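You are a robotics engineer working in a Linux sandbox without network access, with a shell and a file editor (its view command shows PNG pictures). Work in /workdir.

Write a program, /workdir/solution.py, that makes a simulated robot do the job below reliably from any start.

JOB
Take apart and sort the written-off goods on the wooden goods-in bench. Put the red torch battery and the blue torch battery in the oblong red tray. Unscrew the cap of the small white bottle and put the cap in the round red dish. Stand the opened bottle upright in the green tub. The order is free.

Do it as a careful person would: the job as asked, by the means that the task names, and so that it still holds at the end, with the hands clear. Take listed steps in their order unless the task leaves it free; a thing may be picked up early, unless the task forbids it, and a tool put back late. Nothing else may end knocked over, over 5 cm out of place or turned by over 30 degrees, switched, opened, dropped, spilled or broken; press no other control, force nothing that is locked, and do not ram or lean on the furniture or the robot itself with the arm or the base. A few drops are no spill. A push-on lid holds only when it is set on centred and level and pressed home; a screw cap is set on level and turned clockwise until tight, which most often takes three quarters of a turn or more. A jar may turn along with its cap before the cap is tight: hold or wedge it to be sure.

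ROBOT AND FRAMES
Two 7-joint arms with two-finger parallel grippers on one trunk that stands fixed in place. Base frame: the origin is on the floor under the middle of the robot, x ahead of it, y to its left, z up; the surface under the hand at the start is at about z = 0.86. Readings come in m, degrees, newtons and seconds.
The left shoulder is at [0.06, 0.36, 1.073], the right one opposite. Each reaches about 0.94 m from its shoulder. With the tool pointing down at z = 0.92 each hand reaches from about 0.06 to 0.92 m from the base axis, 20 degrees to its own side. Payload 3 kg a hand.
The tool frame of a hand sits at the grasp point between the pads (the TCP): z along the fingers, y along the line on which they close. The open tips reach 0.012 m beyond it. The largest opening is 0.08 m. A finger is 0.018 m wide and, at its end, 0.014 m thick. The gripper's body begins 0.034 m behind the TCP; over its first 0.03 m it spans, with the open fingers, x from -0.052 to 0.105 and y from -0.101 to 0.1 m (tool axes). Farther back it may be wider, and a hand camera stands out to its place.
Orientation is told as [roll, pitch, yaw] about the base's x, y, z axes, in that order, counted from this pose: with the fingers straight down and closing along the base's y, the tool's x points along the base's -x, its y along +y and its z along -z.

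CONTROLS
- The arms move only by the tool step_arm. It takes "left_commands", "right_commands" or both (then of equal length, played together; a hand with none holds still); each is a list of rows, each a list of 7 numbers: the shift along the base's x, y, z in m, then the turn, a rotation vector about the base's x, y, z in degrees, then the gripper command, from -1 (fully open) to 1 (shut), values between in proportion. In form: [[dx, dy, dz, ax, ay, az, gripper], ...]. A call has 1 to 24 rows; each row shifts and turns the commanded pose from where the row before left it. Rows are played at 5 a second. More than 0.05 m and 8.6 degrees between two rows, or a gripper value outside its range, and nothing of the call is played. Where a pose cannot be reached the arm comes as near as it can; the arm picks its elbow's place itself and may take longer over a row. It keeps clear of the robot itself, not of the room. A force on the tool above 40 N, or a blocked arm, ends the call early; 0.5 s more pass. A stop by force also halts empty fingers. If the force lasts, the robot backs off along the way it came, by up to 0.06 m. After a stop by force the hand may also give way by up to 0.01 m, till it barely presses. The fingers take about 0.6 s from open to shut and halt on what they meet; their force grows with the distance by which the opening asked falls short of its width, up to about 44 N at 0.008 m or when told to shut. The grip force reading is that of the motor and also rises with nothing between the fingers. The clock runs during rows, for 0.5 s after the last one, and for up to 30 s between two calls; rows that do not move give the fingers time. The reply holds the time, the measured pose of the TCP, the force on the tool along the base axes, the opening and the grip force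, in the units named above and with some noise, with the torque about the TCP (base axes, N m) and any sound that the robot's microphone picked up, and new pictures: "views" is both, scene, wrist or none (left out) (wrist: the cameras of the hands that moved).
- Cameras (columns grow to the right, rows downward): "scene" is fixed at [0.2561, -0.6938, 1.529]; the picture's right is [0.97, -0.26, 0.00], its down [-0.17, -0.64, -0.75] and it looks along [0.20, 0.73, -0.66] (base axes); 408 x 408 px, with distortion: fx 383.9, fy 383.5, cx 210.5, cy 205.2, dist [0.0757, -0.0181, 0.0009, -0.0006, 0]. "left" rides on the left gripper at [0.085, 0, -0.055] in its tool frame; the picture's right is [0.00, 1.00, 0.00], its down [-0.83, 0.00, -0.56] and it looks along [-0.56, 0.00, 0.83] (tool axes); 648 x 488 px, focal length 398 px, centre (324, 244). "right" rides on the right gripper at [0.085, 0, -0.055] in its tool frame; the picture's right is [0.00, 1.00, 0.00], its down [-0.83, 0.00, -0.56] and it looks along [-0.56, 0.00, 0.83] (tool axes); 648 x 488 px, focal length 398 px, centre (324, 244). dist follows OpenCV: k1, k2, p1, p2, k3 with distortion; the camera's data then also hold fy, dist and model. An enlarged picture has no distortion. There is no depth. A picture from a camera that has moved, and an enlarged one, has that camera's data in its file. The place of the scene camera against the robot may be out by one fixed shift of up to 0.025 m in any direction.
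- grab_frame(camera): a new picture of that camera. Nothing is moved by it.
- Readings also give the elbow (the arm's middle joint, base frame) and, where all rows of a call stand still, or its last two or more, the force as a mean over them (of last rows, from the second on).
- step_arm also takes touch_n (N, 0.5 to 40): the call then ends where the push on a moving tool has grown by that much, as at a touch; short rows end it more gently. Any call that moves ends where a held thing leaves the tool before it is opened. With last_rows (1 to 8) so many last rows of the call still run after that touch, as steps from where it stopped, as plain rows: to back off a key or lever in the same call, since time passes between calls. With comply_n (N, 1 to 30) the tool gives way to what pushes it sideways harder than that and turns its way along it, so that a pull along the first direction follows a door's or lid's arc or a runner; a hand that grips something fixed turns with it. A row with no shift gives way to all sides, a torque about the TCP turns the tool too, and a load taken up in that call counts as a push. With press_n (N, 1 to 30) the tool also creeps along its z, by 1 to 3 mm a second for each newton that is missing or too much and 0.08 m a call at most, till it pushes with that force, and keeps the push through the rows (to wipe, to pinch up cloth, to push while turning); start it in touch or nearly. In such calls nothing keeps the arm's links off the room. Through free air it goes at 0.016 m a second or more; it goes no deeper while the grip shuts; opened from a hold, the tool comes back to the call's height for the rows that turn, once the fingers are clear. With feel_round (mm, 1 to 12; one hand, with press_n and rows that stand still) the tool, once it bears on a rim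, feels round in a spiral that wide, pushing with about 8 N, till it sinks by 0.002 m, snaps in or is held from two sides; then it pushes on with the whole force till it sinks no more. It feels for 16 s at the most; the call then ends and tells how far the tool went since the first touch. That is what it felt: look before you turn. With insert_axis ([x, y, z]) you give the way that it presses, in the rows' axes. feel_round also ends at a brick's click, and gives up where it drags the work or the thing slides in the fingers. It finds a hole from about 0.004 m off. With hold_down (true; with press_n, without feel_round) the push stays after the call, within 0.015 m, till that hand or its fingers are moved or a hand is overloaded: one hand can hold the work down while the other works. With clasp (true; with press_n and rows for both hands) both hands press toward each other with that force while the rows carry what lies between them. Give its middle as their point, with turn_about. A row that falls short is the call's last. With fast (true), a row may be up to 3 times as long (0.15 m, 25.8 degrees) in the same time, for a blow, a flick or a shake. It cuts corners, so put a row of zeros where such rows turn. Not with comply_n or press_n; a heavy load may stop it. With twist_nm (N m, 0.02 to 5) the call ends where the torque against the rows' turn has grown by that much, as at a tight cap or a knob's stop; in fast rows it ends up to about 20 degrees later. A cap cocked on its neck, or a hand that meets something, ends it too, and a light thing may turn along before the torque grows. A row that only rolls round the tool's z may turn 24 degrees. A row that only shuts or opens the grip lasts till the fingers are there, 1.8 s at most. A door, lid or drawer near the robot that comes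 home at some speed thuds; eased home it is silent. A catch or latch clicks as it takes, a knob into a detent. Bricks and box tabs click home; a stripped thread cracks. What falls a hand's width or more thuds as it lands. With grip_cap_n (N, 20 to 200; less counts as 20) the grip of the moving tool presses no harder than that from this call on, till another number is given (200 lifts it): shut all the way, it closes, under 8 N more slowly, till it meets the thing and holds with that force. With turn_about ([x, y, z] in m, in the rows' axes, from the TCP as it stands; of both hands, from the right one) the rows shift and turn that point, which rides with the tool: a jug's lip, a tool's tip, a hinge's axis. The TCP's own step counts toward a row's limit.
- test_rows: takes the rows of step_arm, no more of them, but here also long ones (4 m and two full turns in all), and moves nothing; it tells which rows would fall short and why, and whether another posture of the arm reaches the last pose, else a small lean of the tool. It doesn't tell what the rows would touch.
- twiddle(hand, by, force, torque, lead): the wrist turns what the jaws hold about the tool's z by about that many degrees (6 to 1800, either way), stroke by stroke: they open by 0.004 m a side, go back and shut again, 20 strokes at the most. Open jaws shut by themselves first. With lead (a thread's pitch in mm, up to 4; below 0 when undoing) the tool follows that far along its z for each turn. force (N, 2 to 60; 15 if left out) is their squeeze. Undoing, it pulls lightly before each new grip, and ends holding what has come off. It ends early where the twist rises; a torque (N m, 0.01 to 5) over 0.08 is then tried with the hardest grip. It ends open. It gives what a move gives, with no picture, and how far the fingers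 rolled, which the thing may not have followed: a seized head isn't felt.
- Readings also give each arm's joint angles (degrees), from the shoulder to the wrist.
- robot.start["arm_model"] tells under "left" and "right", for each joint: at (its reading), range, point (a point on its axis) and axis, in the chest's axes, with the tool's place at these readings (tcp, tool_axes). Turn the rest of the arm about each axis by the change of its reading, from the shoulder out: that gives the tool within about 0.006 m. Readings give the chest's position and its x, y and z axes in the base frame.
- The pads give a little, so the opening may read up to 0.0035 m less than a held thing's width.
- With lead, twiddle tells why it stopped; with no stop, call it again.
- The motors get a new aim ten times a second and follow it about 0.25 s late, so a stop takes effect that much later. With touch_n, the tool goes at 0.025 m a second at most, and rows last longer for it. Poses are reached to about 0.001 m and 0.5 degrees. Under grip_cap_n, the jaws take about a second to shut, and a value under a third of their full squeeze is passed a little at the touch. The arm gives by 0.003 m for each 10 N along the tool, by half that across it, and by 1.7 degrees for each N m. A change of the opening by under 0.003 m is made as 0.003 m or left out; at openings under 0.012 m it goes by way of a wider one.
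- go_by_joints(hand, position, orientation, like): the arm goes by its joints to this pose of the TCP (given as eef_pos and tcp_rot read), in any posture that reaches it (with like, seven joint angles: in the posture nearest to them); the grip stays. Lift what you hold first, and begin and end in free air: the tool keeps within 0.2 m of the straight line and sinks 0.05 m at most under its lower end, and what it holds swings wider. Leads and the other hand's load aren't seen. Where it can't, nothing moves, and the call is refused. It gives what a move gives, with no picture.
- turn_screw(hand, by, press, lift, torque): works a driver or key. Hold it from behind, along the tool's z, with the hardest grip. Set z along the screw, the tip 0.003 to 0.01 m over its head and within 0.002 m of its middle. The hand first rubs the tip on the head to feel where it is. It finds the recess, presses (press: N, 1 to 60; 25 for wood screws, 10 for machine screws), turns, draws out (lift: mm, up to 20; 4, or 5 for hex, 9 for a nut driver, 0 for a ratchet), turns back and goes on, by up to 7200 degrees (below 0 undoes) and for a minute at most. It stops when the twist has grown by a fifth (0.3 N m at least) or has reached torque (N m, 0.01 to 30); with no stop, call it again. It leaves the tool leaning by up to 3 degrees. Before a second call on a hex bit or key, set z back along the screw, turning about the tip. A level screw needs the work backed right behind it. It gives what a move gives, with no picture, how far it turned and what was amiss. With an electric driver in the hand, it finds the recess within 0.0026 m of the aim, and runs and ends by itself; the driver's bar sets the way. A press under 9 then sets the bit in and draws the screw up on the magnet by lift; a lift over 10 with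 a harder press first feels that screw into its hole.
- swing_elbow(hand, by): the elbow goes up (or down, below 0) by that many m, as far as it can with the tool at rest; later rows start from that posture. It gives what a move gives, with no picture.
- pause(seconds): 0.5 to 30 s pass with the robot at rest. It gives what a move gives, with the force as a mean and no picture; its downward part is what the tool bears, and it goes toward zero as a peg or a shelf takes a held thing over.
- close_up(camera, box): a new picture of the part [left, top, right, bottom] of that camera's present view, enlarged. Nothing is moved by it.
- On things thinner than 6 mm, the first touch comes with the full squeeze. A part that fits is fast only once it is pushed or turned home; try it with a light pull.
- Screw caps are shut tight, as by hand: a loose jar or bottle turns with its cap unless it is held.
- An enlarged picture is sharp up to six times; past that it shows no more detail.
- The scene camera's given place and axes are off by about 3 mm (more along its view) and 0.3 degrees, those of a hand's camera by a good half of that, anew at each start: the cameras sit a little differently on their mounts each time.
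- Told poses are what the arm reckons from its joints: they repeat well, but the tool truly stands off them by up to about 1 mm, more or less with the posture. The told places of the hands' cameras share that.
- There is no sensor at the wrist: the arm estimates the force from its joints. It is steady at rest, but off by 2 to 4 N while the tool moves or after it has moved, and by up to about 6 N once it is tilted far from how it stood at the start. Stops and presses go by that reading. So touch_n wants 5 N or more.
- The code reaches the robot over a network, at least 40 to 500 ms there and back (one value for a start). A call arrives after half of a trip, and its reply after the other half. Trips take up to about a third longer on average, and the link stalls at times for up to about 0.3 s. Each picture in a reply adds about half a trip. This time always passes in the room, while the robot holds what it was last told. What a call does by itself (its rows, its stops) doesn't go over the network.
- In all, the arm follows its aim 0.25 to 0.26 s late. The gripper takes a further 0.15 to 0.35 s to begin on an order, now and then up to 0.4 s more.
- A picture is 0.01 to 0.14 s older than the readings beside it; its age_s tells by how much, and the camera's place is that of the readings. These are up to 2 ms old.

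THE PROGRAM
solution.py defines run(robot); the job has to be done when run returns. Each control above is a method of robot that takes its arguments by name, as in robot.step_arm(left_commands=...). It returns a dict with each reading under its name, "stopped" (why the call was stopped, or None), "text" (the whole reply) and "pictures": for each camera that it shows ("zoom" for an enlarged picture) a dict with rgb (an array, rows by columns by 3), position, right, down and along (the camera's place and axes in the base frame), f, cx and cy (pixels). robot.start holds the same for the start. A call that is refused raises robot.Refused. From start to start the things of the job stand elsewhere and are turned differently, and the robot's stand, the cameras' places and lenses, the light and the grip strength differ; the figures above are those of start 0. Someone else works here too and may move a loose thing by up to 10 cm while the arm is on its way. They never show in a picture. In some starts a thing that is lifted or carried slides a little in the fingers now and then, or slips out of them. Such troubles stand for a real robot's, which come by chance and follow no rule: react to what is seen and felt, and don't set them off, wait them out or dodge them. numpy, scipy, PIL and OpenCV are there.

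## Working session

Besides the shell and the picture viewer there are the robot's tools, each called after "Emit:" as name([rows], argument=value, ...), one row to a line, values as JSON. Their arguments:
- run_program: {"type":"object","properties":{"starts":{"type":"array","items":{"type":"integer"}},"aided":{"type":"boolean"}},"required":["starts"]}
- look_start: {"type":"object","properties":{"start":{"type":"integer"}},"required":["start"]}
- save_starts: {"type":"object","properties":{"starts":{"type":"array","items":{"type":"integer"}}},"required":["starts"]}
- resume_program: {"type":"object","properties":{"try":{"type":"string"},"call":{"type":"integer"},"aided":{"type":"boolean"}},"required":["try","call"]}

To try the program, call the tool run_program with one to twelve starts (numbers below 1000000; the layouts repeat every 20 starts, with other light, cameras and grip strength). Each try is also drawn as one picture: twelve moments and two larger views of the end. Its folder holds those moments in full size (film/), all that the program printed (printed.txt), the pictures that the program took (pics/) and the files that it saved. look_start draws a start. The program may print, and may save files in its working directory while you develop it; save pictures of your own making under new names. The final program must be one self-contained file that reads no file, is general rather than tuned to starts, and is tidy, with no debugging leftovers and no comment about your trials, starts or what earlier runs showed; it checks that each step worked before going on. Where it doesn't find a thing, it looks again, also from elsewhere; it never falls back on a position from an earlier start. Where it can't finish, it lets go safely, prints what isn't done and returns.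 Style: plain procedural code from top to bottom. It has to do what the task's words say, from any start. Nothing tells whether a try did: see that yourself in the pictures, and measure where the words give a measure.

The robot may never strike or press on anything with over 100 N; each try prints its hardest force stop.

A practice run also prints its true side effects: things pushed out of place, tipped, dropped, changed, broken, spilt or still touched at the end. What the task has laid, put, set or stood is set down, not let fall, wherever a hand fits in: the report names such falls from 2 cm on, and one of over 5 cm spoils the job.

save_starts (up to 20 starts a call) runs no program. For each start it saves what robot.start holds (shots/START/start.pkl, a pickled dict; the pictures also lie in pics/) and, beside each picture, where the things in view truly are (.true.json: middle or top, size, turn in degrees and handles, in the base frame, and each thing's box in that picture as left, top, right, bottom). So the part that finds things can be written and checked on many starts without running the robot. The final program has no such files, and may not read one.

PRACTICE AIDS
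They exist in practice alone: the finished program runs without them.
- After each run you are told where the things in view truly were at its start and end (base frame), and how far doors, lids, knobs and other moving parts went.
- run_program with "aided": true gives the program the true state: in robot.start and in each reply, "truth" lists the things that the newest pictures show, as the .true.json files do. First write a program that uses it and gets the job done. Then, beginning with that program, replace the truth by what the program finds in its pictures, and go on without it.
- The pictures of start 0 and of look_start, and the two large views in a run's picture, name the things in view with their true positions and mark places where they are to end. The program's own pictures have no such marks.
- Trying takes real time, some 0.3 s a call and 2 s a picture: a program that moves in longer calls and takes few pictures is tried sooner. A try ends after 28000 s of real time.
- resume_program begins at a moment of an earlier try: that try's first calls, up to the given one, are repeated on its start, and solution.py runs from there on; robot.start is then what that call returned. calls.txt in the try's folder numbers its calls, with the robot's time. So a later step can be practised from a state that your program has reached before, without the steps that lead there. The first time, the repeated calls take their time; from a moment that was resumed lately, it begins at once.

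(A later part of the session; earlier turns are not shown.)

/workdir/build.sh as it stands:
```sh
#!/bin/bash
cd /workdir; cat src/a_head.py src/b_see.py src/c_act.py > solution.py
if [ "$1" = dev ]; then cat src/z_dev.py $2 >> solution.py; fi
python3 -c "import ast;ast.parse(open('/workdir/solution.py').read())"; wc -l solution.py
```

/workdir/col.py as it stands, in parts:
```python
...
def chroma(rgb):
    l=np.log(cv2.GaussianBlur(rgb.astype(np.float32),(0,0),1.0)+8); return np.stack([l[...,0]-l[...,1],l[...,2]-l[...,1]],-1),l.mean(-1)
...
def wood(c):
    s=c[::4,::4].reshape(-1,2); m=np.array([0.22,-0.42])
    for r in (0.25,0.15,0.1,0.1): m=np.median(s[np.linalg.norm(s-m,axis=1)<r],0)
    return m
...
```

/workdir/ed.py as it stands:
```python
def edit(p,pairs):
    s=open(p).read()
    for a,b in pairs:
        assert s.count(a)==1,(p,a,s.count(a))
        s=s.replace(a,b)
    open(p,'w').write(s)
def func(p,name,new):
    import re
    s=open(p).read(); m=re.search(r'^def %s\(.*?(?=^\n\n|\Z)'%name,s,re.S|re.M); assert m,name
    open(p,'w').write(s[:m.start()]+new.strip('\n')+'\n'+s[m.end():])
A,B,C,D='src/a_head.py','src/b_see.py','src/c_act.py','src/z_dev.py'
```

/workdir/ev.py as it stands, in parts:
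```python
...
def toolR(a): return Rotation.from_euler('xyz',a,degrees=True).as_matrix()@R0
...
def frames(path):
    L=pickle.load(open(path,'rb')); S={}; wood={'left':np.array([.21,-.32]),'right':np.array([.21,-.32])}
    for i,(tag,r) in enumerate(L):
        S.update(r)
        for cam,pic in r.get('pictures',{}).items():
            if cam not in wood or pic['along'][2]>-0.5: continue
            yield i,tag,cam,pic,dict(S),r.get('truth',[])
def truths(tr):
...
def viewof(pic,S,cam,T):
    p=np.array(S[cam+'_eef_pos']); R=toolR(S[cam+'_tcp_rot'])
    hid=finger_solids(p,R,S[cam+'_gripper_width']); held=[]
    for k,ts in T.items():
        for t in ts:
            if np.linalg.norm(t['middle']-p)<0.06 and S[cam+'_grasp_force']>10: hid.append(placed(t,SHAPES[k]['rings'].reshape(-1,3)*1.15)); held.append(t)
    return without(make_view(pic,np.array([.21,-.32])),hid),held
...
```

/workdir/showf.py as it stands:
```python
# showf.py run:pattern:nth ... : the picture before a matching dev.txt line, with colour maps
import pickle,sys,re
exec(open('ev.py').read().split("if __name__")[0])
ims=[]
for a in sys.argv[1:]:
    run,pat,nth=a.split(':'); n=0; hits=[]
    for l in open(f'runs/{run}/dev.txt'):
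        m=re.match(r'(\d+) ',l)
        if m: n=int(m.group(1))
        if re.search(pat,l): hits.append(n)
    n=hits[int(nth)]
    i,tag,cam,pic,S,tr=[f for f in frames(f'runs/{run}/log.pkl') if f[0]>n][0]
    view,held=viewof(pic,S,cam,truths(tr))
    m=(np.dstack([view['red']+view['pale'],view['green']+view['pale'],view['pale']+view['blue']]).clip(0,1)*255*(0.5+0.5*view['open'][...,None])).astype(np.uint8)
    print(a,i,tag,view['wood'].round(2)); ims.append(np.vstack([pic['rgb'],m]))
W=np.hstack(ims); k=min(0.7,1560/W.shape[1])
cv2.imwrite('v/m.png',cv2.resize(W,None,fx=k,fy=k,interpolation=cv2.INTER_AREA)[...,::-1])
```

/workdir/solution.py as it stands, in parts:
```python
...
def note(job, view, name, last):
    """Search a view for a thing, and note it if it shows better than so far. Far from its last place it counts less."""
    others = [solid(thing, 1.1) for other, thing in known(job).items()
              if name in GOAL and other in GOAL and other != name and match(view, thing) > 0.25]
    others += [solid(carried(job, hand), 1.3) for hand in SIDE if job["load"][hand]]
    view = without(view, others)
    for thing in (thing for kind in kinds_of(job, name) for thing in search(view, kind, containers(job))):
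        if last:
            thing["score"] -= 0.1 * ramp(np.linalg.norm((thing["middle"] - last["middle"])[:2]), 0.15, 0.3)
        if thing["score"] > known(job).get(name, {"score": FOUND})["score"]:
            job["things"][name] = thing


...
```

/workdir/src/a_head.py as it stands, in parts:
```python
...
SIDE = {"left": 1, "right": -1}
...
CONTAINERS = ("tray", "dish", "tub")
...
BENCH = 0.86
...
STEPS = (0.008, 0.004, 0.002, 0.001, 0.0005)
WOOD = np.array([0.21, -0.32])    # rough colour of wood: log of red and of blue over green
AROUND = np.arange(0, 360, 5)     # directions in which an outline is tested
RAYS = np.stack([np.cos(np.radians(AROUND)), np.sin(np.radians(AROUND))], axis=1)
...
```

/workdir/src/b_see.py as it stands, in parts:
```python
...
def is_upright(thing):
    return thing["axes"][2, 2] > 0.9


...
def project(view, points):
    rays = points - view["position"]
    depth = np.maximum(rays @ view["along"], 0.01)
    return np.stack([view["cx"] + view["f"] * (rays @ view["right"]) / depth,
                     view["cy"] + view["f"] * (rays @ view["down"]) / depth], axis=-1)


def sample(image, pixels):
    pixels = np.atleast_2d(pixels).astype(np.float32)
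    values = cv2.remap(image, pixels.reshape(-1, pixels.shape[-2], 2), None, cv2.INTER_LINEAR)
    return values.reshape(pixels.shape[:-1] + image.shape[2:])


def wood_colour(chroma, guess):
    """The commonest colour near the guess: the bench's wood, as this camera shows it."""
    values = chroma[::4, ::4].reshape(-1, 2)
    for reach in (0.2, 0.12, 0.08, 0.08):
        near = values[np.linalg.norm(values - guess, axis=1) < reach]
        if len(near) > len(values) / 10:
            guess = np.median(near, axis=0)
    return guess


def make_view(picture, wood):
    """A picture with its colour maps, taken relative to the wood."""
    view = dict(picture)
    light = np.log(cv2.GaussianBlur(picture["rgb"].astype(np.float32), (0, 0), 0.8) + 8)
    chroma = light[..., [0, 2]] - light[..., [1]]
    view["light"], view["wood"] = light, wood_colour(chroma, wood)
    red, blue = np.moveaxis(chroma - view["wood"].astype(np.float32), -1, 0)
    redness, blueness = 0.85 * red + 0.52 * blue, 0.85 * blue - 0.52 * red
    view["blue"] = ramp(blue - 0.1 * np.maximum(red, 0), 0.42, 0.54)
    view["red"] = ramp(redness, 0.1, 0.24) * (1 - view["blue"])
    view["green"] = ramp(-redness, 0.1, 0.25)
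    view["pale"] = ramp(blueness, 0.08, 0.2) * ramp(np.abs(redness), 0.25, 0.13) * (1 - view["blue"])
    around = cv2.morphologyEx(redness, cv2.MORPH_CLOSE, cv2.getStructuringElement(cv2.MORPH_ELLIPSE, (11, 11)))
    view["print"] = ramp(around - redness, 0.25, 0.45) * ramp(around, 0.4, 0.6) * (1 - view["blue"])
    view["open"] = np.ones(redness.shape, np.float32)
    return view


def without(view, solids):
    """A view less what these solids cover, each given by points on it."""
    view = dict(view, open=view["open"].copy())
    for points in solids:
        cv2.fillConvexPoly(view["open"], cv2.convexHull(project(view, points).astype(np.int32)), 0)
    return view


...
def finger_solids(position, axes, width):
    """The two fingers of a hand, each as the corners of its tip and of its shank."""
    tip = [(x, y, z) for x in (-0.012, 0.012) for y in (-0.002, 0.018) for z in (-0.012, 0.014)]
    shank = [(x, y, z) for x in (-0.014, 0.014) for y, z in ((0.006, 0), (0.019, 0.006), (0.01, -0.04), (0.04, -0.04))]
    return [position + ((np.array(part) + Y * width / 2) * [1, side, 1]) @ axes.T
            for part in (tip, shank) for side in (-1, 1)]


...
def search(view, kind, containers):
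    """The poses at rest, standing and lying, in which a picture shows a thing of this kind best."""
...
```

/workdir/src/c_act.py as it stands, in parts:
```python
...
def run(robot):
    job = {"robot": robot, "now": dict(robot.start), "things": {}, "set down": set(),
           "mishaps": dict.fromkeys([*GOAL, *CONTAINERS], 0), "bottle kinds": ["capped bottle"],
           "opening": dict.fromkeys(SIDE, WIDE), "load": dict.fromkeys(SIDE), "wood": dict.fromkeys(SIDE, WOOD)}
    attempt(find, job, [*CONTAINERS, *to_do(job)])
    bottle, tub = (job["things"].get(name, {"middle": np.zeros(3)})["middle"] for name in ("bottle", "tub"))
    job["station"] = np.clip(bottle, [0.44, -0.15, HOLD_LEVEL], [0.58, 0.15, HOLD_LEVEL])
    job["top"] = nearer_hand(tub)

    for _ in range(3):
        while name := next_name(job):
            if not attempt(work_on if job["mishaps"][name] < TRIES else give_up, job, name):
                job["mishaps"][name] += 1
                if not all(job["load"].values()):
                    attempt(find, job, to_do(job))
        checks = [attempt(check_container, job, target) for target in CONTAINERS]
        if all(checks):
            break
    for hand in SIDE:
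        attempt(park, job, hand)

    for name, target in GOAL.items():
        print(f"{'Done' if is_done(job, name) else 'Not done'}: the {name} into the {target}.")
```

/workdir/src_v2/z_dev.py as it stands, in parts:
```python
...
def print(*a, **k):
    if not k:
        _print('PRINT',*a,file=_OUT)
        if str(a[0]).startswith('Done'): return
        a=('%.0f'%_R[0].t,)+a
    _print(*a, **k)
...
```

View /workdir/v/m.png

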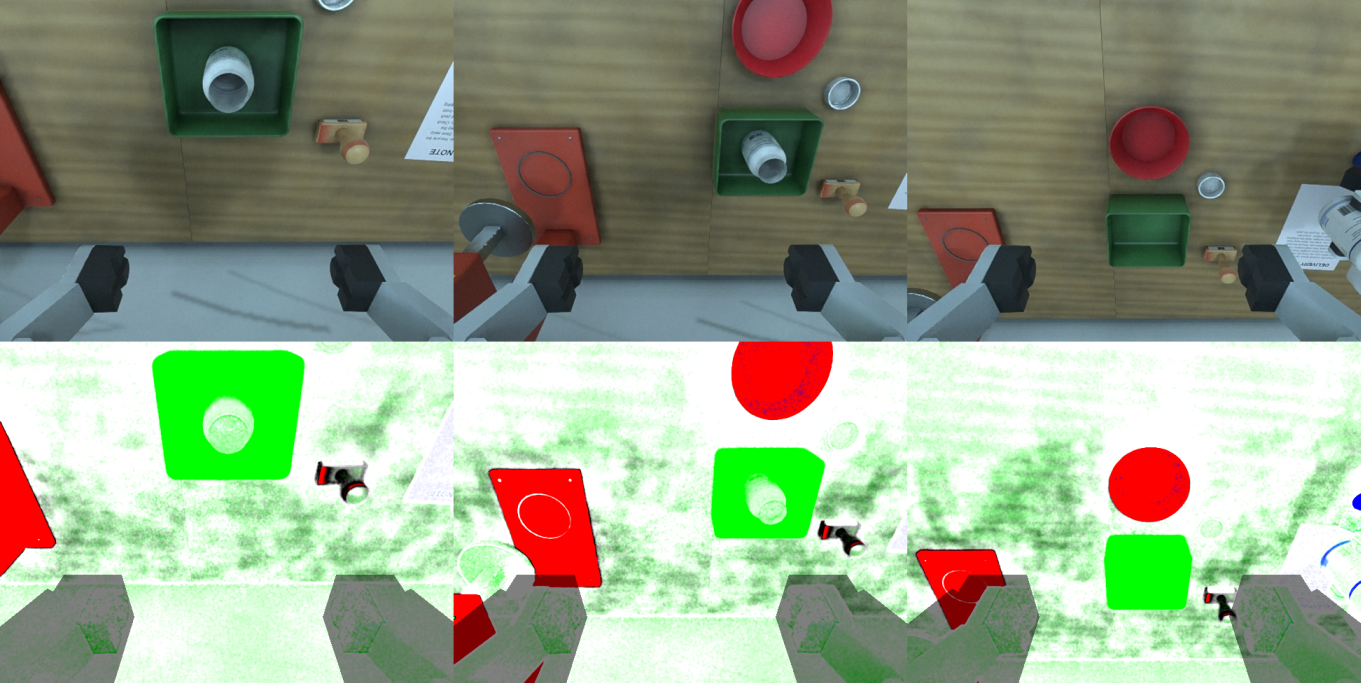

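```bash
cd /workdir && ls shots | tr '\n' ' '; cat ev.py | head -60; cat bm.py; cat mkset.py
```

```text
0 1 10 11 12 13 14 15 16 17 18 19 2 3 4 5 6 7 8 9 import pickle, sys, time, glob, numpy as np, cv2
cv2.setNumThreads(1)
exec(open('src/a_head.py').read()+open('src/b_see.py').read())
R0=np.diag([-1.,1,-1])
def toolR(a): return Rotation.from_euler('xyz',a,degrees=True).as_matrix()@R0
NAME={'ball dish':'dish','food waste tub':'tub','faulty goods tray':'tray'}
def frames(path):
    L=pickle.load(open(path,'rb')); S={}; wood={'left':np.array([.21,-.32]),'right':np.array([.21,-.32])}
    for i,(tag,r) in enumerate(L):
        S.update(r)
        for cam,pic in r.get('pictures',{}).items():
            if cam not in wood or pic['along'][2]>-0.5: continue
            yield i,tag,cam,pic,dict(S),r.get('truth',[])
def truths(tr):
    T={}; tr=[dict(t,centre=[*t['top'][:2],0.86+SHAPES[NAME[t['name']]]['height']/2]) if t['name'] in NAME and 'centre' not in t and 'top' in t else t for t in tr]; tr=[t for t in tr if 'centre' in t and 'size' in t]; d={t['name']:t for t in tr}
    for t in tr:
        n=t['name']; c=np.array(t['centre'])
        if n in NAME: T.setdefault(NAME[n],[]).append(dict(kind=NAME[n],middle=c,axes=turn(Z,t['yaw']+(90 if 'tub' in n else 0))))
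        elif n=='torch battery':
            for k in ('red battery','blue battery'): T.setdefault(k,[]).append(dict(kind=k,middle=c-Z*0.001*(t['tilt']<30),axes=turn(Y,t['tilt'])))
        elif n=='pill bottle':
            cap='lid' in d and np.linalg.norm(c-d['lid']['centre'])<0.047
            k='capped bottle' if cap else 'open bottle'
            T[k]=[dict(kind=k,middle=c+Z*(SHAPES[k]['height']/2-0.048)*(t['tilt']<30),axes=turn(Y,t['tilt']))]
        elif n=='lid' and not ('pill bottle' in d and np.linalg.norm(c-d['pill bottle']['centre'])<0.047):
            T['cap']=[dict(kind='cap',middle=c,axes=np.eye(3))]
    return T
def viewof(pic,S,cam,T):
    p=np.array(S[cam+'_eef_pos']); R=toolR(S[cam+'_tcp_rot'])
    hid=finger_solids(p,R,S[cam+'_gripper_width']); held=[]
    for k,ts in T.items():
        for t in ts:
            if np.linalg.norm(t['middle']-p)<0.06 and S[cam+'_grasp_force']>10: hid.append(placed(t,SHAPES[k]['rings'].reshape(-1,3)*1.15)); held.append(t)
    return without(make_view(pic,np.array([.21,-.32])),hid),held
def draw(im,view,t,col):
    px=outline(view,t)[0]; cv2.polylines(im,[(px*16).astype(np.int32)],True,col,1,cv2.LINE_AA,4)
    cv2.putText(im,'%s %.2f'%(t['kind'][:6],t['score']),tuple(int(v) for v in px.min(0)),0,0.45,col,1)
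if __name__=='__main__':
    ims=[]
    want=[('survey',0),('survey',1),('hover b0',1),('over tray',1),('clear',1),('down pill bottle',0),('over dish',1),('over tub',0),('survey',3)]
    F=list(frames(sys.argv[1]))
    for tag,k in want:
        i,tag,cam,pic,S,tr=[f for f in F if f[1]==tag][k]; T=truths(tr); view,held=viewof(pic,S,cam,T)
        im=(pic['rgb']*(0.5+0.5*view['open'][...,None])).astype(np.uint8); s=''
        for kind in SHAPES:
            t0=time.time(); t=search(view,kind,[T[c][0] for c in CONTAINERS if c in T])
            if t and t['score']>0.3:
                e=min([np.linalg.norm((t['middle']-x['middle'])[:2]) for x in T.get(kind,[])],default=9)
                s+=' | %s %.2f %s e%.0f %.1fs'%(kind,t['score'],'U' if is_upright(t) else 'L',e*1000,time.time()-t0)
                if t['score']>0.45: draw(im,view,t,(0,255,255) if e<0.01 else (255,255,0))
        print(tag,s); ims.append(im)
    W=np.vstack([np.hstack(ims[i:i+3]) for i in (0,3,6)])
    cv2.imwrite('v/m.png',cv2.resize(W,None,fx=.8,fy=.8,interpolation=cv2.INTER_AREA)[...,::-1])
import sys,pickle,os
os.environ['OMP_NUM_THREADS']='1'; os.environ['OPENBLAS_NUM_THREADS']='1'
exec(open('ev.py').read().split("if __name__")[0])
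from multiprocessing import Pool
F=[f for p in sys.argv[1].split(',') for f in pickle.load(open(p,'rb'))][::int(sys.argv[2])]
KINDS=sys.argv[3].split(',') if len(sys.argv)>3 else list(SHAPES)
def shown(view,t):
    if (t['middle']-view['position'])@view['along']<0.04: return 0
    px=outline(view,t)[0]; return float(sample(view['open'],px).mean())
def one(k):
    f=F[k]; T=truths(f['tr']); view,held=viewof(f['pic'],f['S'],f['cam'],T); res=[]
    C=[T[c][0] for c in CONTAINERS if c in T]
    for kind in KINDS:
        ts=[t for t in T.get(kind,[]) if t['middle'][2]<0.92 and not any(t is h for h in held)]
        other=[t for t in T.get({'open bottle':'capped bottle','capped bottle':'open bottle'}.get(kind),[])]+[t for t in T.get(kind,[]) if t['middle'][2]>=0.92]
        if f['pic']['position'][2]<1.15: continue
        oth=[solid(t,1.1) for k2,tt in T.items() if k2 not in CONTAINERS and k2!=kind and not('bottle' in k2 and 'bottle' in kind) for t in tt if kind not in CONTAINERS and (is_upright(t) or 'cap'==k2) and match(view,t)>0.5 and not ('battery' in kind and 'battery' in k2 and match(view,dict(t,kind=kind))>match(view,t))]
        t0=time.time(); cs=search(without(view,oth),kind,C); dt=time.time()-t0
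        for c in cs:
            e=min([np.linalg.norm((c['middle']-t['middle'])[:2])+(is_upright(c)!=is_upright(t)) for t in ts],default=9)
            c['e']=e; c['twin']=any(np.linalg.norm((c['middle']-t['middle'])[:2])<0.03 for t in other)
        res.append(dict(k=k,kind=kind,cs=cs,vis=max([shown(view,t) for t in ts],default=0),dt=dt,n=len(ts)))
    return res
if __name__=='__main__':
    with Pool(2) as p: R=[r for rs in p.map(one,range(len(F)),1) for r in rs]
    pickle.dump((sys.argv[1],int(sys.argv[2]),R),open('bm.pkl','wb'))
    for kind in KINDS:
        tr=[];fa=[];es=[]
        for r in R:
            if r['kind']!=kind: continue
            good=[c for c in r['cs'] if c['e']<0.018]; bad=[c for c in r['cs'] if c['e']>=0.018 and not c['twin']]
            g=max([c['score'] for c in good],default=0)
            if r['vis']>0.7 and ('battery' not in kind or g>0.3): tr.append((round(g,2),r['k'])); es+= [max(good,key=lambda c:c['score'])['e']] if good else []
            b=max([c['score'] for c in bad],default=0)
            if b>g: fa.append((round(b,2),r['k']))
        tr.sort(); fa.sort(reverse=True)
        print(kind,'n',len(tr),'med %.2f'%np.median([t[0] for t in tr] or [0]),'e90 %.1f'%(1000*np.percentile(es or [0],90)),'t %.1f'%np.mean([r['dt'] for r in R if r['kind']==kind]),'\n   low',tr[:8],'\n   false',fa[:8])
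# collect frames with truth into a compact set
import pickle,glob,numpy as np,sys,random
exec(open('ev.py').read().split("if __name__")[0])
out=[]
for path in sys.argv[2:]:
    seen=[]; n=0
    for i,tag,cam,pic,S,tr in frames(path):
        if not tr: continue
        if '005_start4' in path and i>262 and cam=='right': continue
        if '005_start6' in path and ((cam=='right' and S['right_gripper_width']<0.0785 and S['right_gripper_width']>0.062 and i>200) or (cam=='left' and 888<i<960)): continue
        T=truths(tr)
        key=np.concatenate([pic['position'],np.array(pic['right'])*0.1,[S[cam+'_gripper_width']],[sum(t['middle'].sum() for ts in T.values() for t in ts)*0.2]])
        if any(np.linalg.norm(key-k)<0.025 for k in seen): continue
        seen.append(key); n+=1
        out.append(dict(run=path.split('/')[1],i=i,tag=tag,cam=cam,pic=pic,S={k:v for k,v in S.items() if k.startswith(('left','right'))},tr=tr))
    print(path,n)
pickle.dump(out,open(sys.argv[1],'wb'))
```

Emit:
save_starts(starts=[500,501,502,503,504,505,506,507,508,509,510,511,512,513,514,515,516,517,518,519])

```text
shots/500: start.pkl, pics/000_scene.true.json, pics/000_right.true.json, pics/000_left.true.json
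shots/501: start.pkl, pics/000_scene.true.json, pics/000_right.true.json, pics/000_left.true.json
shots/502: start.pkl, pics/000_scene.true.json, pics/000_right.true.json, pics/000_left.true.json
shots/503: start.pkl, pics/000_scene.true.json, pics/000_right.true.json, pics/000_left.true.json
shots/504: start.pkl, pics/000_scene.true.json, pics/000_right.true.json, pics/000_left.true.json
shots/505: start.pkl, pics/000_scene.true.json, pics/000_right.true.json, pics/000_left.true.json
shots/506: start.pkl, pics/000_scene.true.json, pics/000_right.true.json, pics/000_left.true.json
shots/507: start.pkl, pics/000_scene.true.json, pics/000_right.true.json, pics/000_left.true.json
shots/508: start.pkl, pics/000_scene.true.json, pics/000_right.true.json, pics/000_left.true.json
shots/509: start.pkl, pics/000_scene.true.json, pics/000_right.true.json, pics/000_left.true.json
shots/510: start.pkl, pics/000_scene.true.json, pics/000_right.true.json, pics/000_left.true.json
shots/511: start.pkl, pics/000_scene.true.json, pics/000_right.true.json, pics/000_left.true.json
shots/512: start.pkl, pics/000_scene.true.json, pics/000_right.true.json, pics/000_left.true.json
shots/513: start.pkl, pics/000_scene.true.json, pics/000_right.true.json, pics/000_left.true.json
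shots/514: start.pkl, pics/000_scene.true.json, pics/000_right.true.json, pics/000_left.true.json
shots/515: start.pkl, pics/000_scene.true.json, pics/000_right.true.json, pics/000_left.true.json
shots/516: start.pkl, pics/000_scene.true.json, pics/000_right.true.json, pics/000_left.true.json
shots/517: start.pkl, pics/000_scene.true.json, pics/000_right.true.json, pics/000_left.true.json
shots/518: start.pkl, pics/000_scene.true.json, pics/000_right.true.json, pics/000_left.true.json
shots/519: start.pkl, pics/000_scene.true.json, pics/000_right.true.json, pics/000_left.true.json
```

Emit:
save_starts(starts=[520,521,522,523,524,525,526,527,528,529,530,531,532,533,534,535,536,537,538,539])

```text
shots/520: start.pkl, pics/000_scene.true.json, pics/000_right.true.json, pics/000_left.true.json
shots/521: start.pkl, pics/000_scene.true.json, pics/000_right.true.json, pics/000_left.true.json
shots/522: start.pkl, pics/000_scene.true.json, pics/000_right.true.json, pics/000_left.true.json
shots/523: start.pkl, pics/000_scene.true.json, pics/000_right.true.json, pics/000_left.true.json
shots/524: start.pkl, pics/000_scene.true.json, pics/000_right.true.json, pics/000_left.true.json
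shots/525: start.pkl, pics/000_scene.true.json, pics/000_right.true.json, pics/000_left.true.json
shots/526: start.pkl, pics/000_scene.true.json, pics/000_right.true.json, pics/000_left.true.json
shots/527: start.pkl, pics/000_scene.true.json, pics/000_right.true.json, pics/000_left.true.json
shots/528: start.pkl, pics/000_scene.true.json, pics/000_right.true.json, pics/000_left.true.json
shots/529: start.pkl, pics/000_scene.true.json, pics/000_right.true.json, pics/000_left.true.json
shots/530: start.pkl, pics/000_scene.true.json, pics/000_right.true.json, pics/000_left.true.json
shots/531: start.pkl, pics/000_scene.true.json, pics/000_right.true.json, pics/000_left.true.json
shots/532: start.pkl, pics/000_scene.true.json, pics/000_right.true.json, pics/000_left.true.json
shots/533: start.pkl, pics/000_scene.true.json, pics/000_right.true.json, pics/000_left.true.json
shots/534: start.pkl, pics/000_scene.true.json, pics/000_right.true.json, pics/000_left.true.json
shots/535: start.pkl, pics/000_scene.true.json, pics/000_right.true.json, pics/000_left.true.json
shots/536: start.pkl, pics/000_scene.true.json, pics/000_right.true.json, pics/000_left.true.json
shots/537: start.pkl, pics/000_scene.true.json, pics/000_right.true.json, pics/000_left.true.json
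shots/538: start.pkl, pics/000_scene.true.json, pics/000_right.true.json, pics/000_left.true.json
shots/539: start.pkl, pics/000_scene.true.json, pics/000_right.true.json, pics/000_left.true.json
```

Emit:
save_starts(starts=[540,541,542,543,544,545,546,547,548,549,550,551,552,553,554,555,556,557,558,559])

```text
shots/540: start.pkl, pics/000_scene.true.json, pics/000_right.true.json, pics/000_left.true.json
shots/541: start.pkl, pics/000_scene.true.json, pics/000_right.true.json, pics/000_left.true.json
shots/542: start.pkl, pics/000_scene.true.json, pics/000_right.true.json, pics/000_left.true.json
shots/543: start.pkl, pics/000_scene.true.json, pics/000_right.true.json, pics/000_left.true.json
shots/544: start.pkl, pics/000_scene.true.json, pics/000_right.true.json, pics/000_left.true.json
shots/545: start.pkl, pics/000_scene.true.json, pics/000_right.true.json, pics/000_left.true.json
shots/546: start.pkl, pics/000_scene.true.json, pics/000_right.true.json, pics/000_left.true.json
shots/547: start.pkl, pics/000_scene.true.json, pics/000_right.true.json, pics/000_left.true.json
shots/548: start.pkl, pics/000_scene.true.json, pics/000_right.true.json, pics/000_left.true.json
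shots/549: start.pkl, pics/000_scene.true.json, pics/000_right.true.json, pics/000_left.true.json
shots/550: start.pkl, pics/000_scene.true.json, pics/000_right.true.json, pics/000_left.true.json
shots/551: start.pkl, pics/000_scene.true.json, pics/000_right.true.json, pics/000_left.true.json
shots/552: start.pkl, pics/000_scene.true.json, pics/000_right.true.json, pics/000_left.true.json
shots/553: start.pkl, pics/000_scene.true.json, pics/000_right.true.json, pics/000_left.true.json
shots/554: start.pkl, pics/000_scene.true.json, pics/000_right.true.json, pics/000_left.true.json
shots/555: start.pkl, pics/000_scene.true.json, pics/000_right.true.json, pics/000_left.true.json
shots/556: start.pkl, pics/000_scene.true.json, pics/000_right.true.json, pics/000_left.true.json
shots/557: start.pkl, pics/000_scene.true.json, pics/000_right.true.json, pics/000_left.true.json
shots/558: start.pkl, pics/000_scene.true.json, pics/000_right.true.json, pics/000_left.true.json
shots/559: start.pkl, pics/000_scene.true.json, pics/000_right.true.json, pics/000_left.true.json
```

```bash
cd /workdir && cat > casts.py <<'E'
import pickle,glob,json
exec(open('ev.py').read().split("if __name__")[0])
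rows=[]
for d in sorted(glob.glob('shots/*'),key=lambda d:int(d.split('/')[1])):
    S=pickle.load(open(d+'/start.pkl','rb'))
    for cam in SIDE:
        pic=S['pictures'][cam]
        light=np.log(cv2.GaussianBlur(pic['rgb'].astype(np.float32),(0,0),0.8)+8); ch=light[...,[0,2]]-light[...,[1]]
        g=np.stack(np.meshgrid(np.arange(.3,.75,.005),np.arange(-.5,.5,.005),[BENCH]),-1).reshape(-1,3)
        v=without(make_view(pic,WOOD),finger_solids(np.array(S[cam+'_eef_pos']),toolR(S[cam+'_tcp_rot']),0.08))
        px=project(pic,g); ok=sample(v['open'],px)[0]>0.99 if False else sample(v['open'],px[None])[0]>0.99
        c=sample(ch,px[None])[0][ok]; l=sample(light,px[None])[0][ok]
        from scipy.spatial import cKDTree
        t=cKDTree(c); n=t.query_ball_point(c[::10],0.06,return_length=True); m=c[::10][n.argmax()]
        rows.append((d.split('/')[1],cam[0],*m,n.max()/len(c),np.exp(np.median(l[:,1]))-8,np.linalg.norm(m-v['wood']),(pic['rgb'].max(axis=2)>=253).mean()))
pickle.dump(rows,open('casts.pkl','wb'))
a=np.array([r[2:] for r in rows]); print(len(a)); print('min',a.min(0).round(2),'\nmax',a.max(0).round(2),'\nmean',a.mean(0).round(2),'sd',a.std(0).round(2))
for r in sorted(rows,key=lambda r:-np.hypot(r[2]-.21,r[3]+.32))[:14]: print(r[0],r[1],np.round(r[2:],2))
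print('share low',[(r[0],r[1],round(r[4],2)) for r in sorted(rows,key=lambda r:r[4])[:6]])
print('dark',[(r[0],r[1],round(r[5])) for r in sorted(rows,key=lambda r:r[5])[:6]],'bright',[(r[0],r[1],round(r[5])) for r in sorted(rows,key=lambda r:-r[5])[:6]])
E
python3 casts.py
```

```text
160
min [-1.0e-02 -3.8e-01  4.5e-01  7.2e+01  0.0e+00  0.0e+00] 
max [ 2.9000e-01 -2.1000e-01  7.1000e-01  1.3389e+02  2.5000e-01  7.0000e-02] 
mean [ 2.0000e-01 -3.2000e-01  6.0000e-01  1.0421e+02  2.0000e-02  0.0000e+00] sd [3.000e-02 3.000e-02 5.000e-02 1.191e+01 2.000e-02 1.000e-02]
15 r [-1.00e-02 -2.10e-01  6.00e-01  9.89e+01  2.50e-01  0.00e+00]
523 r [ 1.1000e-01 -2.3000e-01  5.6000e-01  1.0618e+02  2.0000e-02  0.0000e+00]
500 r [ 1.000e-01 -2.600e-01  5.600e-01  1.192e+02  2.000e-02  1.000e-02]
513 r [ 1.200e-01 -2.600e-01  6.500e-01  9.899e+01  1.000e-02  0.000e+00]
12 l [ 2.9000e-01 -3.8000e-01  5.4000e-01  1.0878e+02  1.0000e-02  2.0000e-02]
534 r [ 1.3000e-01 -2.7000e-01  7.0000e-01  1.3336e+02  3.0000e-02  2.0000e-02]
11 r [ 2.400e-01 -3.800e-01  6.300e-01  1.062e+02  1.000e-02  0.000e+00]
535 r [ 1.400e-01 -3.000e-01  5.600e-01  1.121e+02  2.000e-02  0.000e+00]
517 r [ 1.5000e-01 -2.8000e-01  6.2000e-01  1.0773e+02  2.0000e-02  0.0000e+00]
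547 l [ 2.700e-01 -3.400e-01  5.400e-01  9.623e+01  1.000e-02  0.000e+00]
17 r [ 2.400e-01 -3.800e-01  6.200e-01  8.767e+01  1.000e-02  0.000e+00]
554 l [ 1.5000e-01 -2.9000e-01  5.4000e-01  1.1684e+02  2.0000e-02  3.0000e-02]
0 r [ 1.6000e-01 -2.9000e-01  5.4000e-01  1.1871e+02  1.0000e-02  0.0000e+00]
507 r [ 1.5000e-01 -3.0000e-01  6.6000e-01  1.1891e+02  2.0000e-02  0.0000e+00]
share low [('551', 'l', np.float64(0.45)), ('543', 'r', np.float64(0.51)), ('501', 'r', np.float64(0.52)), ('556', 'l', np.float64(0.52)), ('1', 'r', np.float64(0.52)), ('3', 'r', np.float64(0.52))]
dark [('551', 'l', 72), ('543', 'l', 81), ('542', 'l', 82), ('515', 'r', 82), ('559', 'l', 83), ('505', 'l', 85)] bright [('543', 'r', 134), ('534', 'r', 133), ('502', 'r', 132), ('556', 'r', 132), ('538', 'r', 127), ('10', 'r', 127)]
```

```bash
cd /workdir && python3 - <<'E'
from ed import *
edit(A,[("WOOD = np.array([0.21, -0.32])    # rough colour of wood: log of red and of blue over green\n",""),
("AROUND = np.arange(0, 360, 5)     # directions","AROUND = np.arange(0, 360, 5)    # directions")])
edit(B,[('''def wood_colour(chroma, guess):
    """The commonest colour near the guess: the bench's wood, as this camera shows it."""
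    values = chroma[::4, ::4].reshape(-1, 2)
''','''def chroma_of(light):
    """Red and blue over green, from the logarithms of all three."""
    return light[..., [0, 2]] - light[..., [1]]


def bench_colour(picture):
    """The middle one of the colours that a picture shows on the bench, which is mostly bare wood."""
    rgb = sample(picture["rgb"], project(picture, np.mgrid[0.3:0.7:0.01, -0.5:0.5:0.01, BENCH:BENCH:1j].reshape(3, -1).T))
    return np.median(chroma_of(np.log(rgb[rgb.any(axis=1)] + 8.0)), axis=0)


def wood_colour(chroma, guess):
    """The commonest colour near the guess: the bench's wood, as this camera shows it."""
    values = chroma[::4, ::4].reshape(-1, 2)
'''),
("    chroma = light[..., [0, 2]] - light[..., [1]]\n    view","    chroma = chroma_of(light)\n    view")])
edit(C,[('''"load": dict.fromkeys(SIDE), "wood": dict.fromkeys(SIDE, WOOD)}''','''"load": dict.fromkeys(SIDE),
           "wood": {hand: bench_colour(robot.start["pictures"][hand]) for hand in SIDE}}''')])
E
python3 - <<'E'
import re
s=open('/workdir/ev.py').read()
s=s.replace("return without(make_view(pic,np.array([.21,-.32])),hid),held","return without(make_view(pic,S.get(cam+'_wood',np.array([.21,-.32]))),hid),held")
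s=s.replace("        S.update(r)\n","        S.update(r)\n        if i==0:\n            for c in wood: S[c+'_wood']=make_view(r['pictures'][c],bench_colour(r['pictures'][c]))['wood']\n")
open('/workdir/ev.py','w').write(s)
s=open('/workdir/casts.py').read().replace("make_view(pic,WOOD)","make_view(pic,bench_colour(pic))").replace("(pic['rgb'].max(axis=2)>=253).mean()","np.linalg.norm(m-bench_colour(pic))")
s=s[:s.index("for r in sorted")]
open('/workdir/casts.py','w').write(s)
E
python3 casts.py; cat trk.py; python3 showf.py '017_start15:track FAILED bottle:0' '017_start15:note bottle -:2' '017_start15:note cap -:0'
```

```text
160
min [-1.0e-02 -3.8e-01  4.5e-01  7.2e+01  0.0e+00  0.0e+00] 
max [ 2.9000e-01 -2.1000e-01  7.1000e-01  1.3389e+02  3.0000e-02  5.0000e-02] 
mean [ 2.0000e-01 -3.2000e-01  6.0000e-01  1.0421e+02  1.0000e-02  2.0000e-02] sd [3.000e-02 3.000e-02 5.000e-02 1.191e+01 1.000e-02 1.000e-02]
# replay tracking on logged frames with truth as the guess: lowest scores per kind/tag
import sys,pickle,os,collections
os.environ['OMP_NUM_THREADS']='1'; os.environ['OPENBLAS_NUM_THREADS']='1'
exec(open('ev.py').read().split("if __name__")[0])
from multiprocessing import Pool
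def one(path):
    out=[]; seen=set()
    for i,tag,cam,pic,S,tr in frames(path):
        w=tag.split('>')[-1]
        if w not in('pick','put','look_into'): continue
        p=np.array(S[cam+'_eef_pos']); key=(cam,tuple((p*50).round()),round(S[cam+'_gripper_width']*100))
        if key in seen: continue
        seen.add(key); T=truths(tr); view,held=viewof(pic,S,cam,T); C=[T[c][0] for c in CONTAINERS if c in T]
        for kind,ts in T.items():
            if 'blue' in kind: continue
            for t in ts:
                d=np.linalg.norm((t['middle']-p)[:2])
                if t['middle'][2]>0.92 or any(t is h for h in held): continue
                if not (d<0.03 if w=='pick' and kind not in CONTAINERS else w!='pick' and d<0.08 and (kind in CONTAINERS or 'confirm' in tag)): continue
                g=max((follow(view,dict(t,kind=k,axes=turn(Z,a)@t['axes']),C) for k in ([kind,'blue battery'] if 'red' in kind else [kind]) for a in ([0] if is_upright(t) else range(0,360,20))),key=lambda g:g['score'])
                out.append(((g['kind']+('' if is_upright(t) else ' L'),('confirm' if 'confirm' in tag else w)),round(g['score'],2),round(np.linalg.norm((g['middle']-t['middle'])[:2])*1000,1),path.split('/')[1][4:]+':%d'%i))
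    return out
if __name__=='__main__':
    with Pool(2) as p: R=[r for rs in p.map(one,sys.argv[1:],1) for r in rs]
    D=collections.defaultdict(list)
    for k,*v in R: D[k].append(v)
    for k in sorted(D): v=sorted(D[k]); print(k,len(v),'med',v[len(v)//2][0],'low',[(a,c) for a,b,c in v[:2]],'err max',max((b,c) for a,b,c in v))
017_start15:track FAILED bottle:0 79 put>confirm>look_into [-0.   -0.22]
017_start15:note bottle -:2 85 find [-0.01 -0.22]
017_start15:note cap -:0 38 find [-0.01 -0.21]
```

View /workdir/v/m.png

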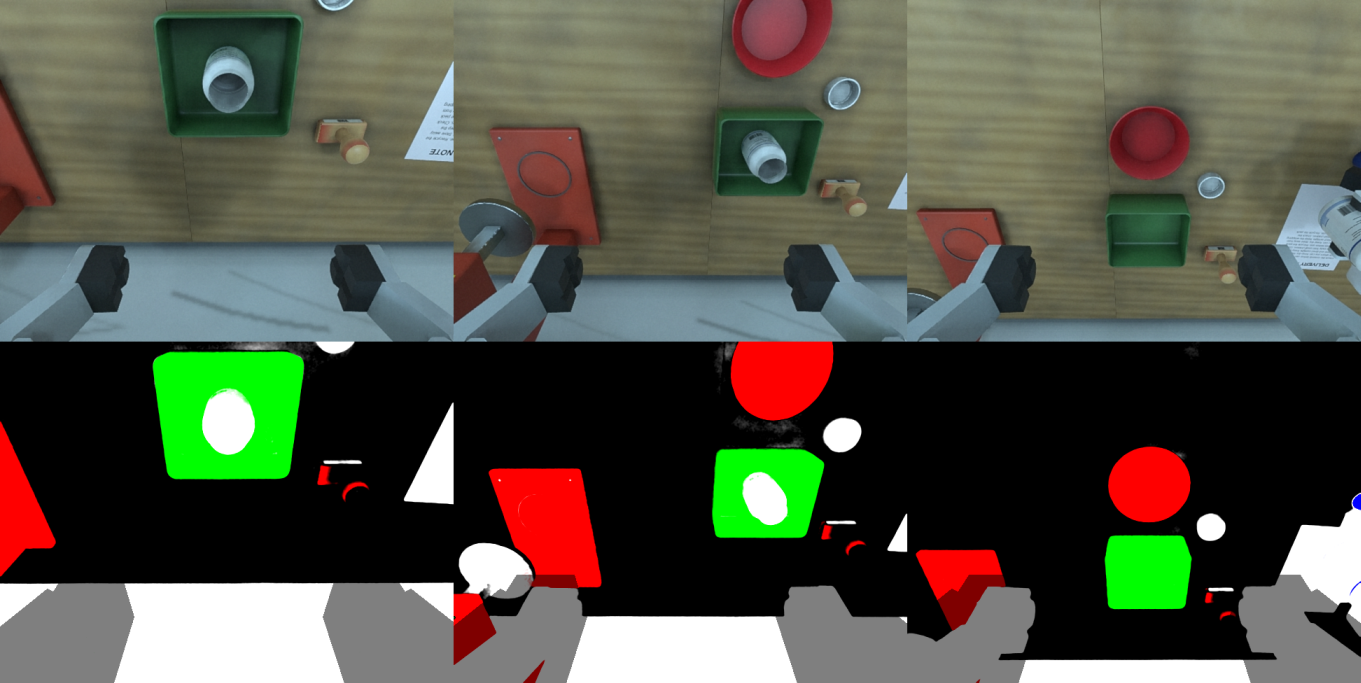

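```bash
cd /workdir && grep -E 'cap \[|close_on|lower|PRINT Mis' runs/017_start15/dev.txt | sed -e 's/ q \[[^]]*\]//' | tail -32 | cut -c1-140 | grep -v 'no sign'; cat > /tmp/c.py <<'E'
exec(open('ev.py').read().split("if __name__")[0])
n=0
for i,tag,cam,pic,S,tr in frames('runs/017_start15/log.pkl'):
    if not 36<i<125 or 'find' not in tag: continue
    T=truths(tr); view,held=viewof(pic,S,cam,T); C=[T[c][0] for c in CONTAINERS if c in T]
    print(i,cam,[t['centre'] for t in tr if t['name']=='lid'],[(c['middle'].round(3).tolist(),is_upright(c),round(c['score'],2)) for c in search(view,'cap',C)])
E
python3 /tmp/c.py
```

```text
20 36.5 fetch>pick>close_on R [0.4669, -0.1013, 0.9533] yaw 0 F [-0.3, 0.3, 1.0] w 0.0437 g 26.0 
29 57.9 sort_bottle>hand_over>close_on L [0.4697, -0.0948, 1.055] yaw 42 F [3.1, -1.1, -0.8] w 0.0505 g 24.4 
PRINT Mishap: the cap slipped out of the right hand.
56 127.2 sort_bottle>take_top>close_on R [0.4692, -0.0961, 1.1236] yaw 0 F [-1.1, 1.1, 1.9] w 0.0375 g 24.4 
71 159.4 sort_bottle>put>lower R [0.6188, -0.3008, 0.9638] yaw 0 F [-1.2, 2.1, 1.7] w 0.0366 g 24.6 
72 162.0 sort_bottle>put>lower R [0.619, -0.3008, 0.9568] yaw 0 F [0.8, 1.6, 2.2] w 0.0366 g 24.4  STOP stopped in row 9 (right hand): the f
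PRINT Mishap: the bottle is not where it was expected.
     note cap [ 0.5285 -0.1785  0.881 ] L124 0.93 
     track cap [ 0.536  -0.1855  0.881 ] L133 0.57 err [ 0  6 12] tilt 180 off 10.3
     track cap [ 0.5285 -0.1825  0.881 ] L132 0.56 err [-7  9 12] tilt 180 off 8.1
200 394.1 fetch>pick>close_on R [0.5285, -0.1829, 0.8829] yaw -47 F [-1.3, 1.3, 1.4] w 0.0412 g 24.5 
210 411.8 sort_away>put>lower R [0.4496, -0.2993, 0.8949] yaw 0 F [-0.9, 0.0, 2.9] w 0.0409 g 21.7 
211 414.2 sort_away>put>lower R [0.4503, -0.3008, 0.8869] yaw 0 F [-0.5, 1.2, 2.9] w 0.0409 g 22.1  STOP stopped in row 8 (right hand): the 
     track cap [ 0.4605 -0.3013  0.885 ] L179 0.63 err [-2  0 12] tilt 180 off 10.5
PRINT Mishap: the blue battery is not where it was expected.
282 544.1 fetch>pick>close_on L [0.5338, 0.1493, 0.8999] yaw -45 F [-2.3, -1.7, 1.9] w 0.0329 g 26.0 
292 563.5 sort_away>put>lower L [0.4468, 0.2488, 0.9116] yaw 0 F [-1.5, 0.5, -0.1] w 0.0329 g 25.7 
293 565.9 sort_away>put>lower L [0.4467, 0.2487, 0.9039] yaw 0 F [-2.2, 0.4, 1.9] w 0.0329 g 25.8  STOP stopped in row 8 (left hand): the fo
314 599.8 fetch>pick>close_on L [0.37, 0.0496, 0.8999] yaw 0 F [1.2, -2.0, 0.8] w 0.0329 g 26.2 
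PRINT Mishap: the red battery slipped out of the left hand.
371 706.7 fetch>pick>close_on L [0.3686, 0.0484, 0.8997] yaw 0 F [-0.2, -2.0, 0.6] w 0.0329 g 26.1 
381 725.6 sort_away>put>lower L [0.3875, 0.2488, 0.9126] yaw 0 F [-1.2, -0.6, 0.1] w 0.0329 g 26.3 
382 728.2 sort_away>put>lower L [0.3879, 0.2488, 0.9036] yaw 0 F [-0.7, -2.4, 2.2] w 0.0329 g 26.5  STOP stopped in row 9 (left hand): the f
     track cap [ 0.46   -0.3018  0.885 ] L179 0.62 err [-3 -1 12] tilt 180 off 0.7
38 right [[0.536, -0.191, 0.869]] [([0.535, -0.191, 0.868], np.True_, 0.91), ([0.529, -0.194, 0.881], np.False_, 0.85)]
41 right [[0.536, -0.191, 0.869]] [([0.535, -0.191, 0.868], np.True_, 0.9), ([0.53, -0.192, 0.881], np.False_, 0.83)]
44 right [[0.536, -0.191, 0.869]] [([0.535, -0.191, 0.868], np.True_, 0.9), ([0.53, -0.188, 0.881], np.False_, 0.84)]
47 right [[0.536, -0.191, 0.869]] [([0.534, -0.192, 0.868], np.True_, 0.92), ([0.525, -0.2, 0.881], np.False_, 0.9)]
50 right [[0.536, -0.191, 0.869]] [([0.538, -0.192, 0.868], np.True_, 0.86), ([0.538, -0.188, 0.881], np.False_, 0.6)]
82 right [[0.536, -0.191, 0.869]] [([0.535, -0.192, 0.868], np.True_, 0.91), ([0.526, -0.196, 0.881], np.False_, 0.84)]
85 right [[0.536, -0.191, 0.869]] [([0.535, -0.193, 0.868], np.True_, 0.9), ([0.532, -0.2, 0.881], np.False_, 0.81)]
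89 left [] [([0.537, -0.19, 0.868], np.True_, 0.91), ([0.529, -0.178, 0.881], np.False_, 0.93)]
93 right [] [([0.535, -0.191, 0.868], np.True_, 0.9), ([0.528, -0.192, 0.881], np.False_, 0.82)]
97 left [] [([0.536, -0.19, 0.868], np.True_, 0.92), ([0.527, -0.182, 0.881], np.False_, 0.93)]
101 right [[0.536, -0.191, 0.869]] [([0.535, -0.191, 0.868], np.True_, 0.9), ([0.531, -0.188, 0.881], np.False_, 0.82)]
105 left [] [([0.946, 0.172, 0.868], np.True_, 0.51), ([0.239, 0.349, 0.881], np.False_, 0.53)]
109 right [] [([0.534, -0.192, 0.868], np.True_, 0.91), ([0.525, -0.201, 0.881], np.False_, 0.87)]
113 left [] [([0.498, 0.047, 0.868], np.True_, 0.68), ([0.498, 0.048, 0.881], np.False_, 0.65)]
117 right [[0.536, -0.191, 0.869]] [([0.537, -0.19, 0.868], np.True_, 0.84), ([0.656, -0.32, 0.885], np.False_, 0.81)]
120 right [[0.536, -0.191, 0.869]] [([0.535, -0.192, 0.868], np.True_, 0.9), ([0.534, -0.198, 0.881], np.False_, 0.82)]
124 left [] [([0.537, -0.189, 0.868], np.True_, 0.9), ([0.528, -0.178, 0.881], np.False_, 0.89)]
```

```bash
cd /workdir && python3 - <<'E'
from ed import *
edit(C,[('''    """Search a view for a thing, and note it if it shows better than so far. Far from its last place it counts less."""''',
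'''    """Search a view for a thing, and note it if it shows better than so far.

    What is unlikely counts less: a thing far from its last place, or the cap on its edge.
    """'''),
('''0.15, 0.3)
''','''0.15, 0.3)
        if name == "cap" and not is_upright(thing):
            thing["score"] -= 0.15
''')])
E
./build.sh; awk 'length>120' solution.py | wc -l;  awk 'length>130 {print FILENAME": "FNR": "length}' solution.py; python3 -m pyflakes solution.py 2>&1 | head
```

```text
1102 solution.py
14
python3.13: No module named pyflakes
```

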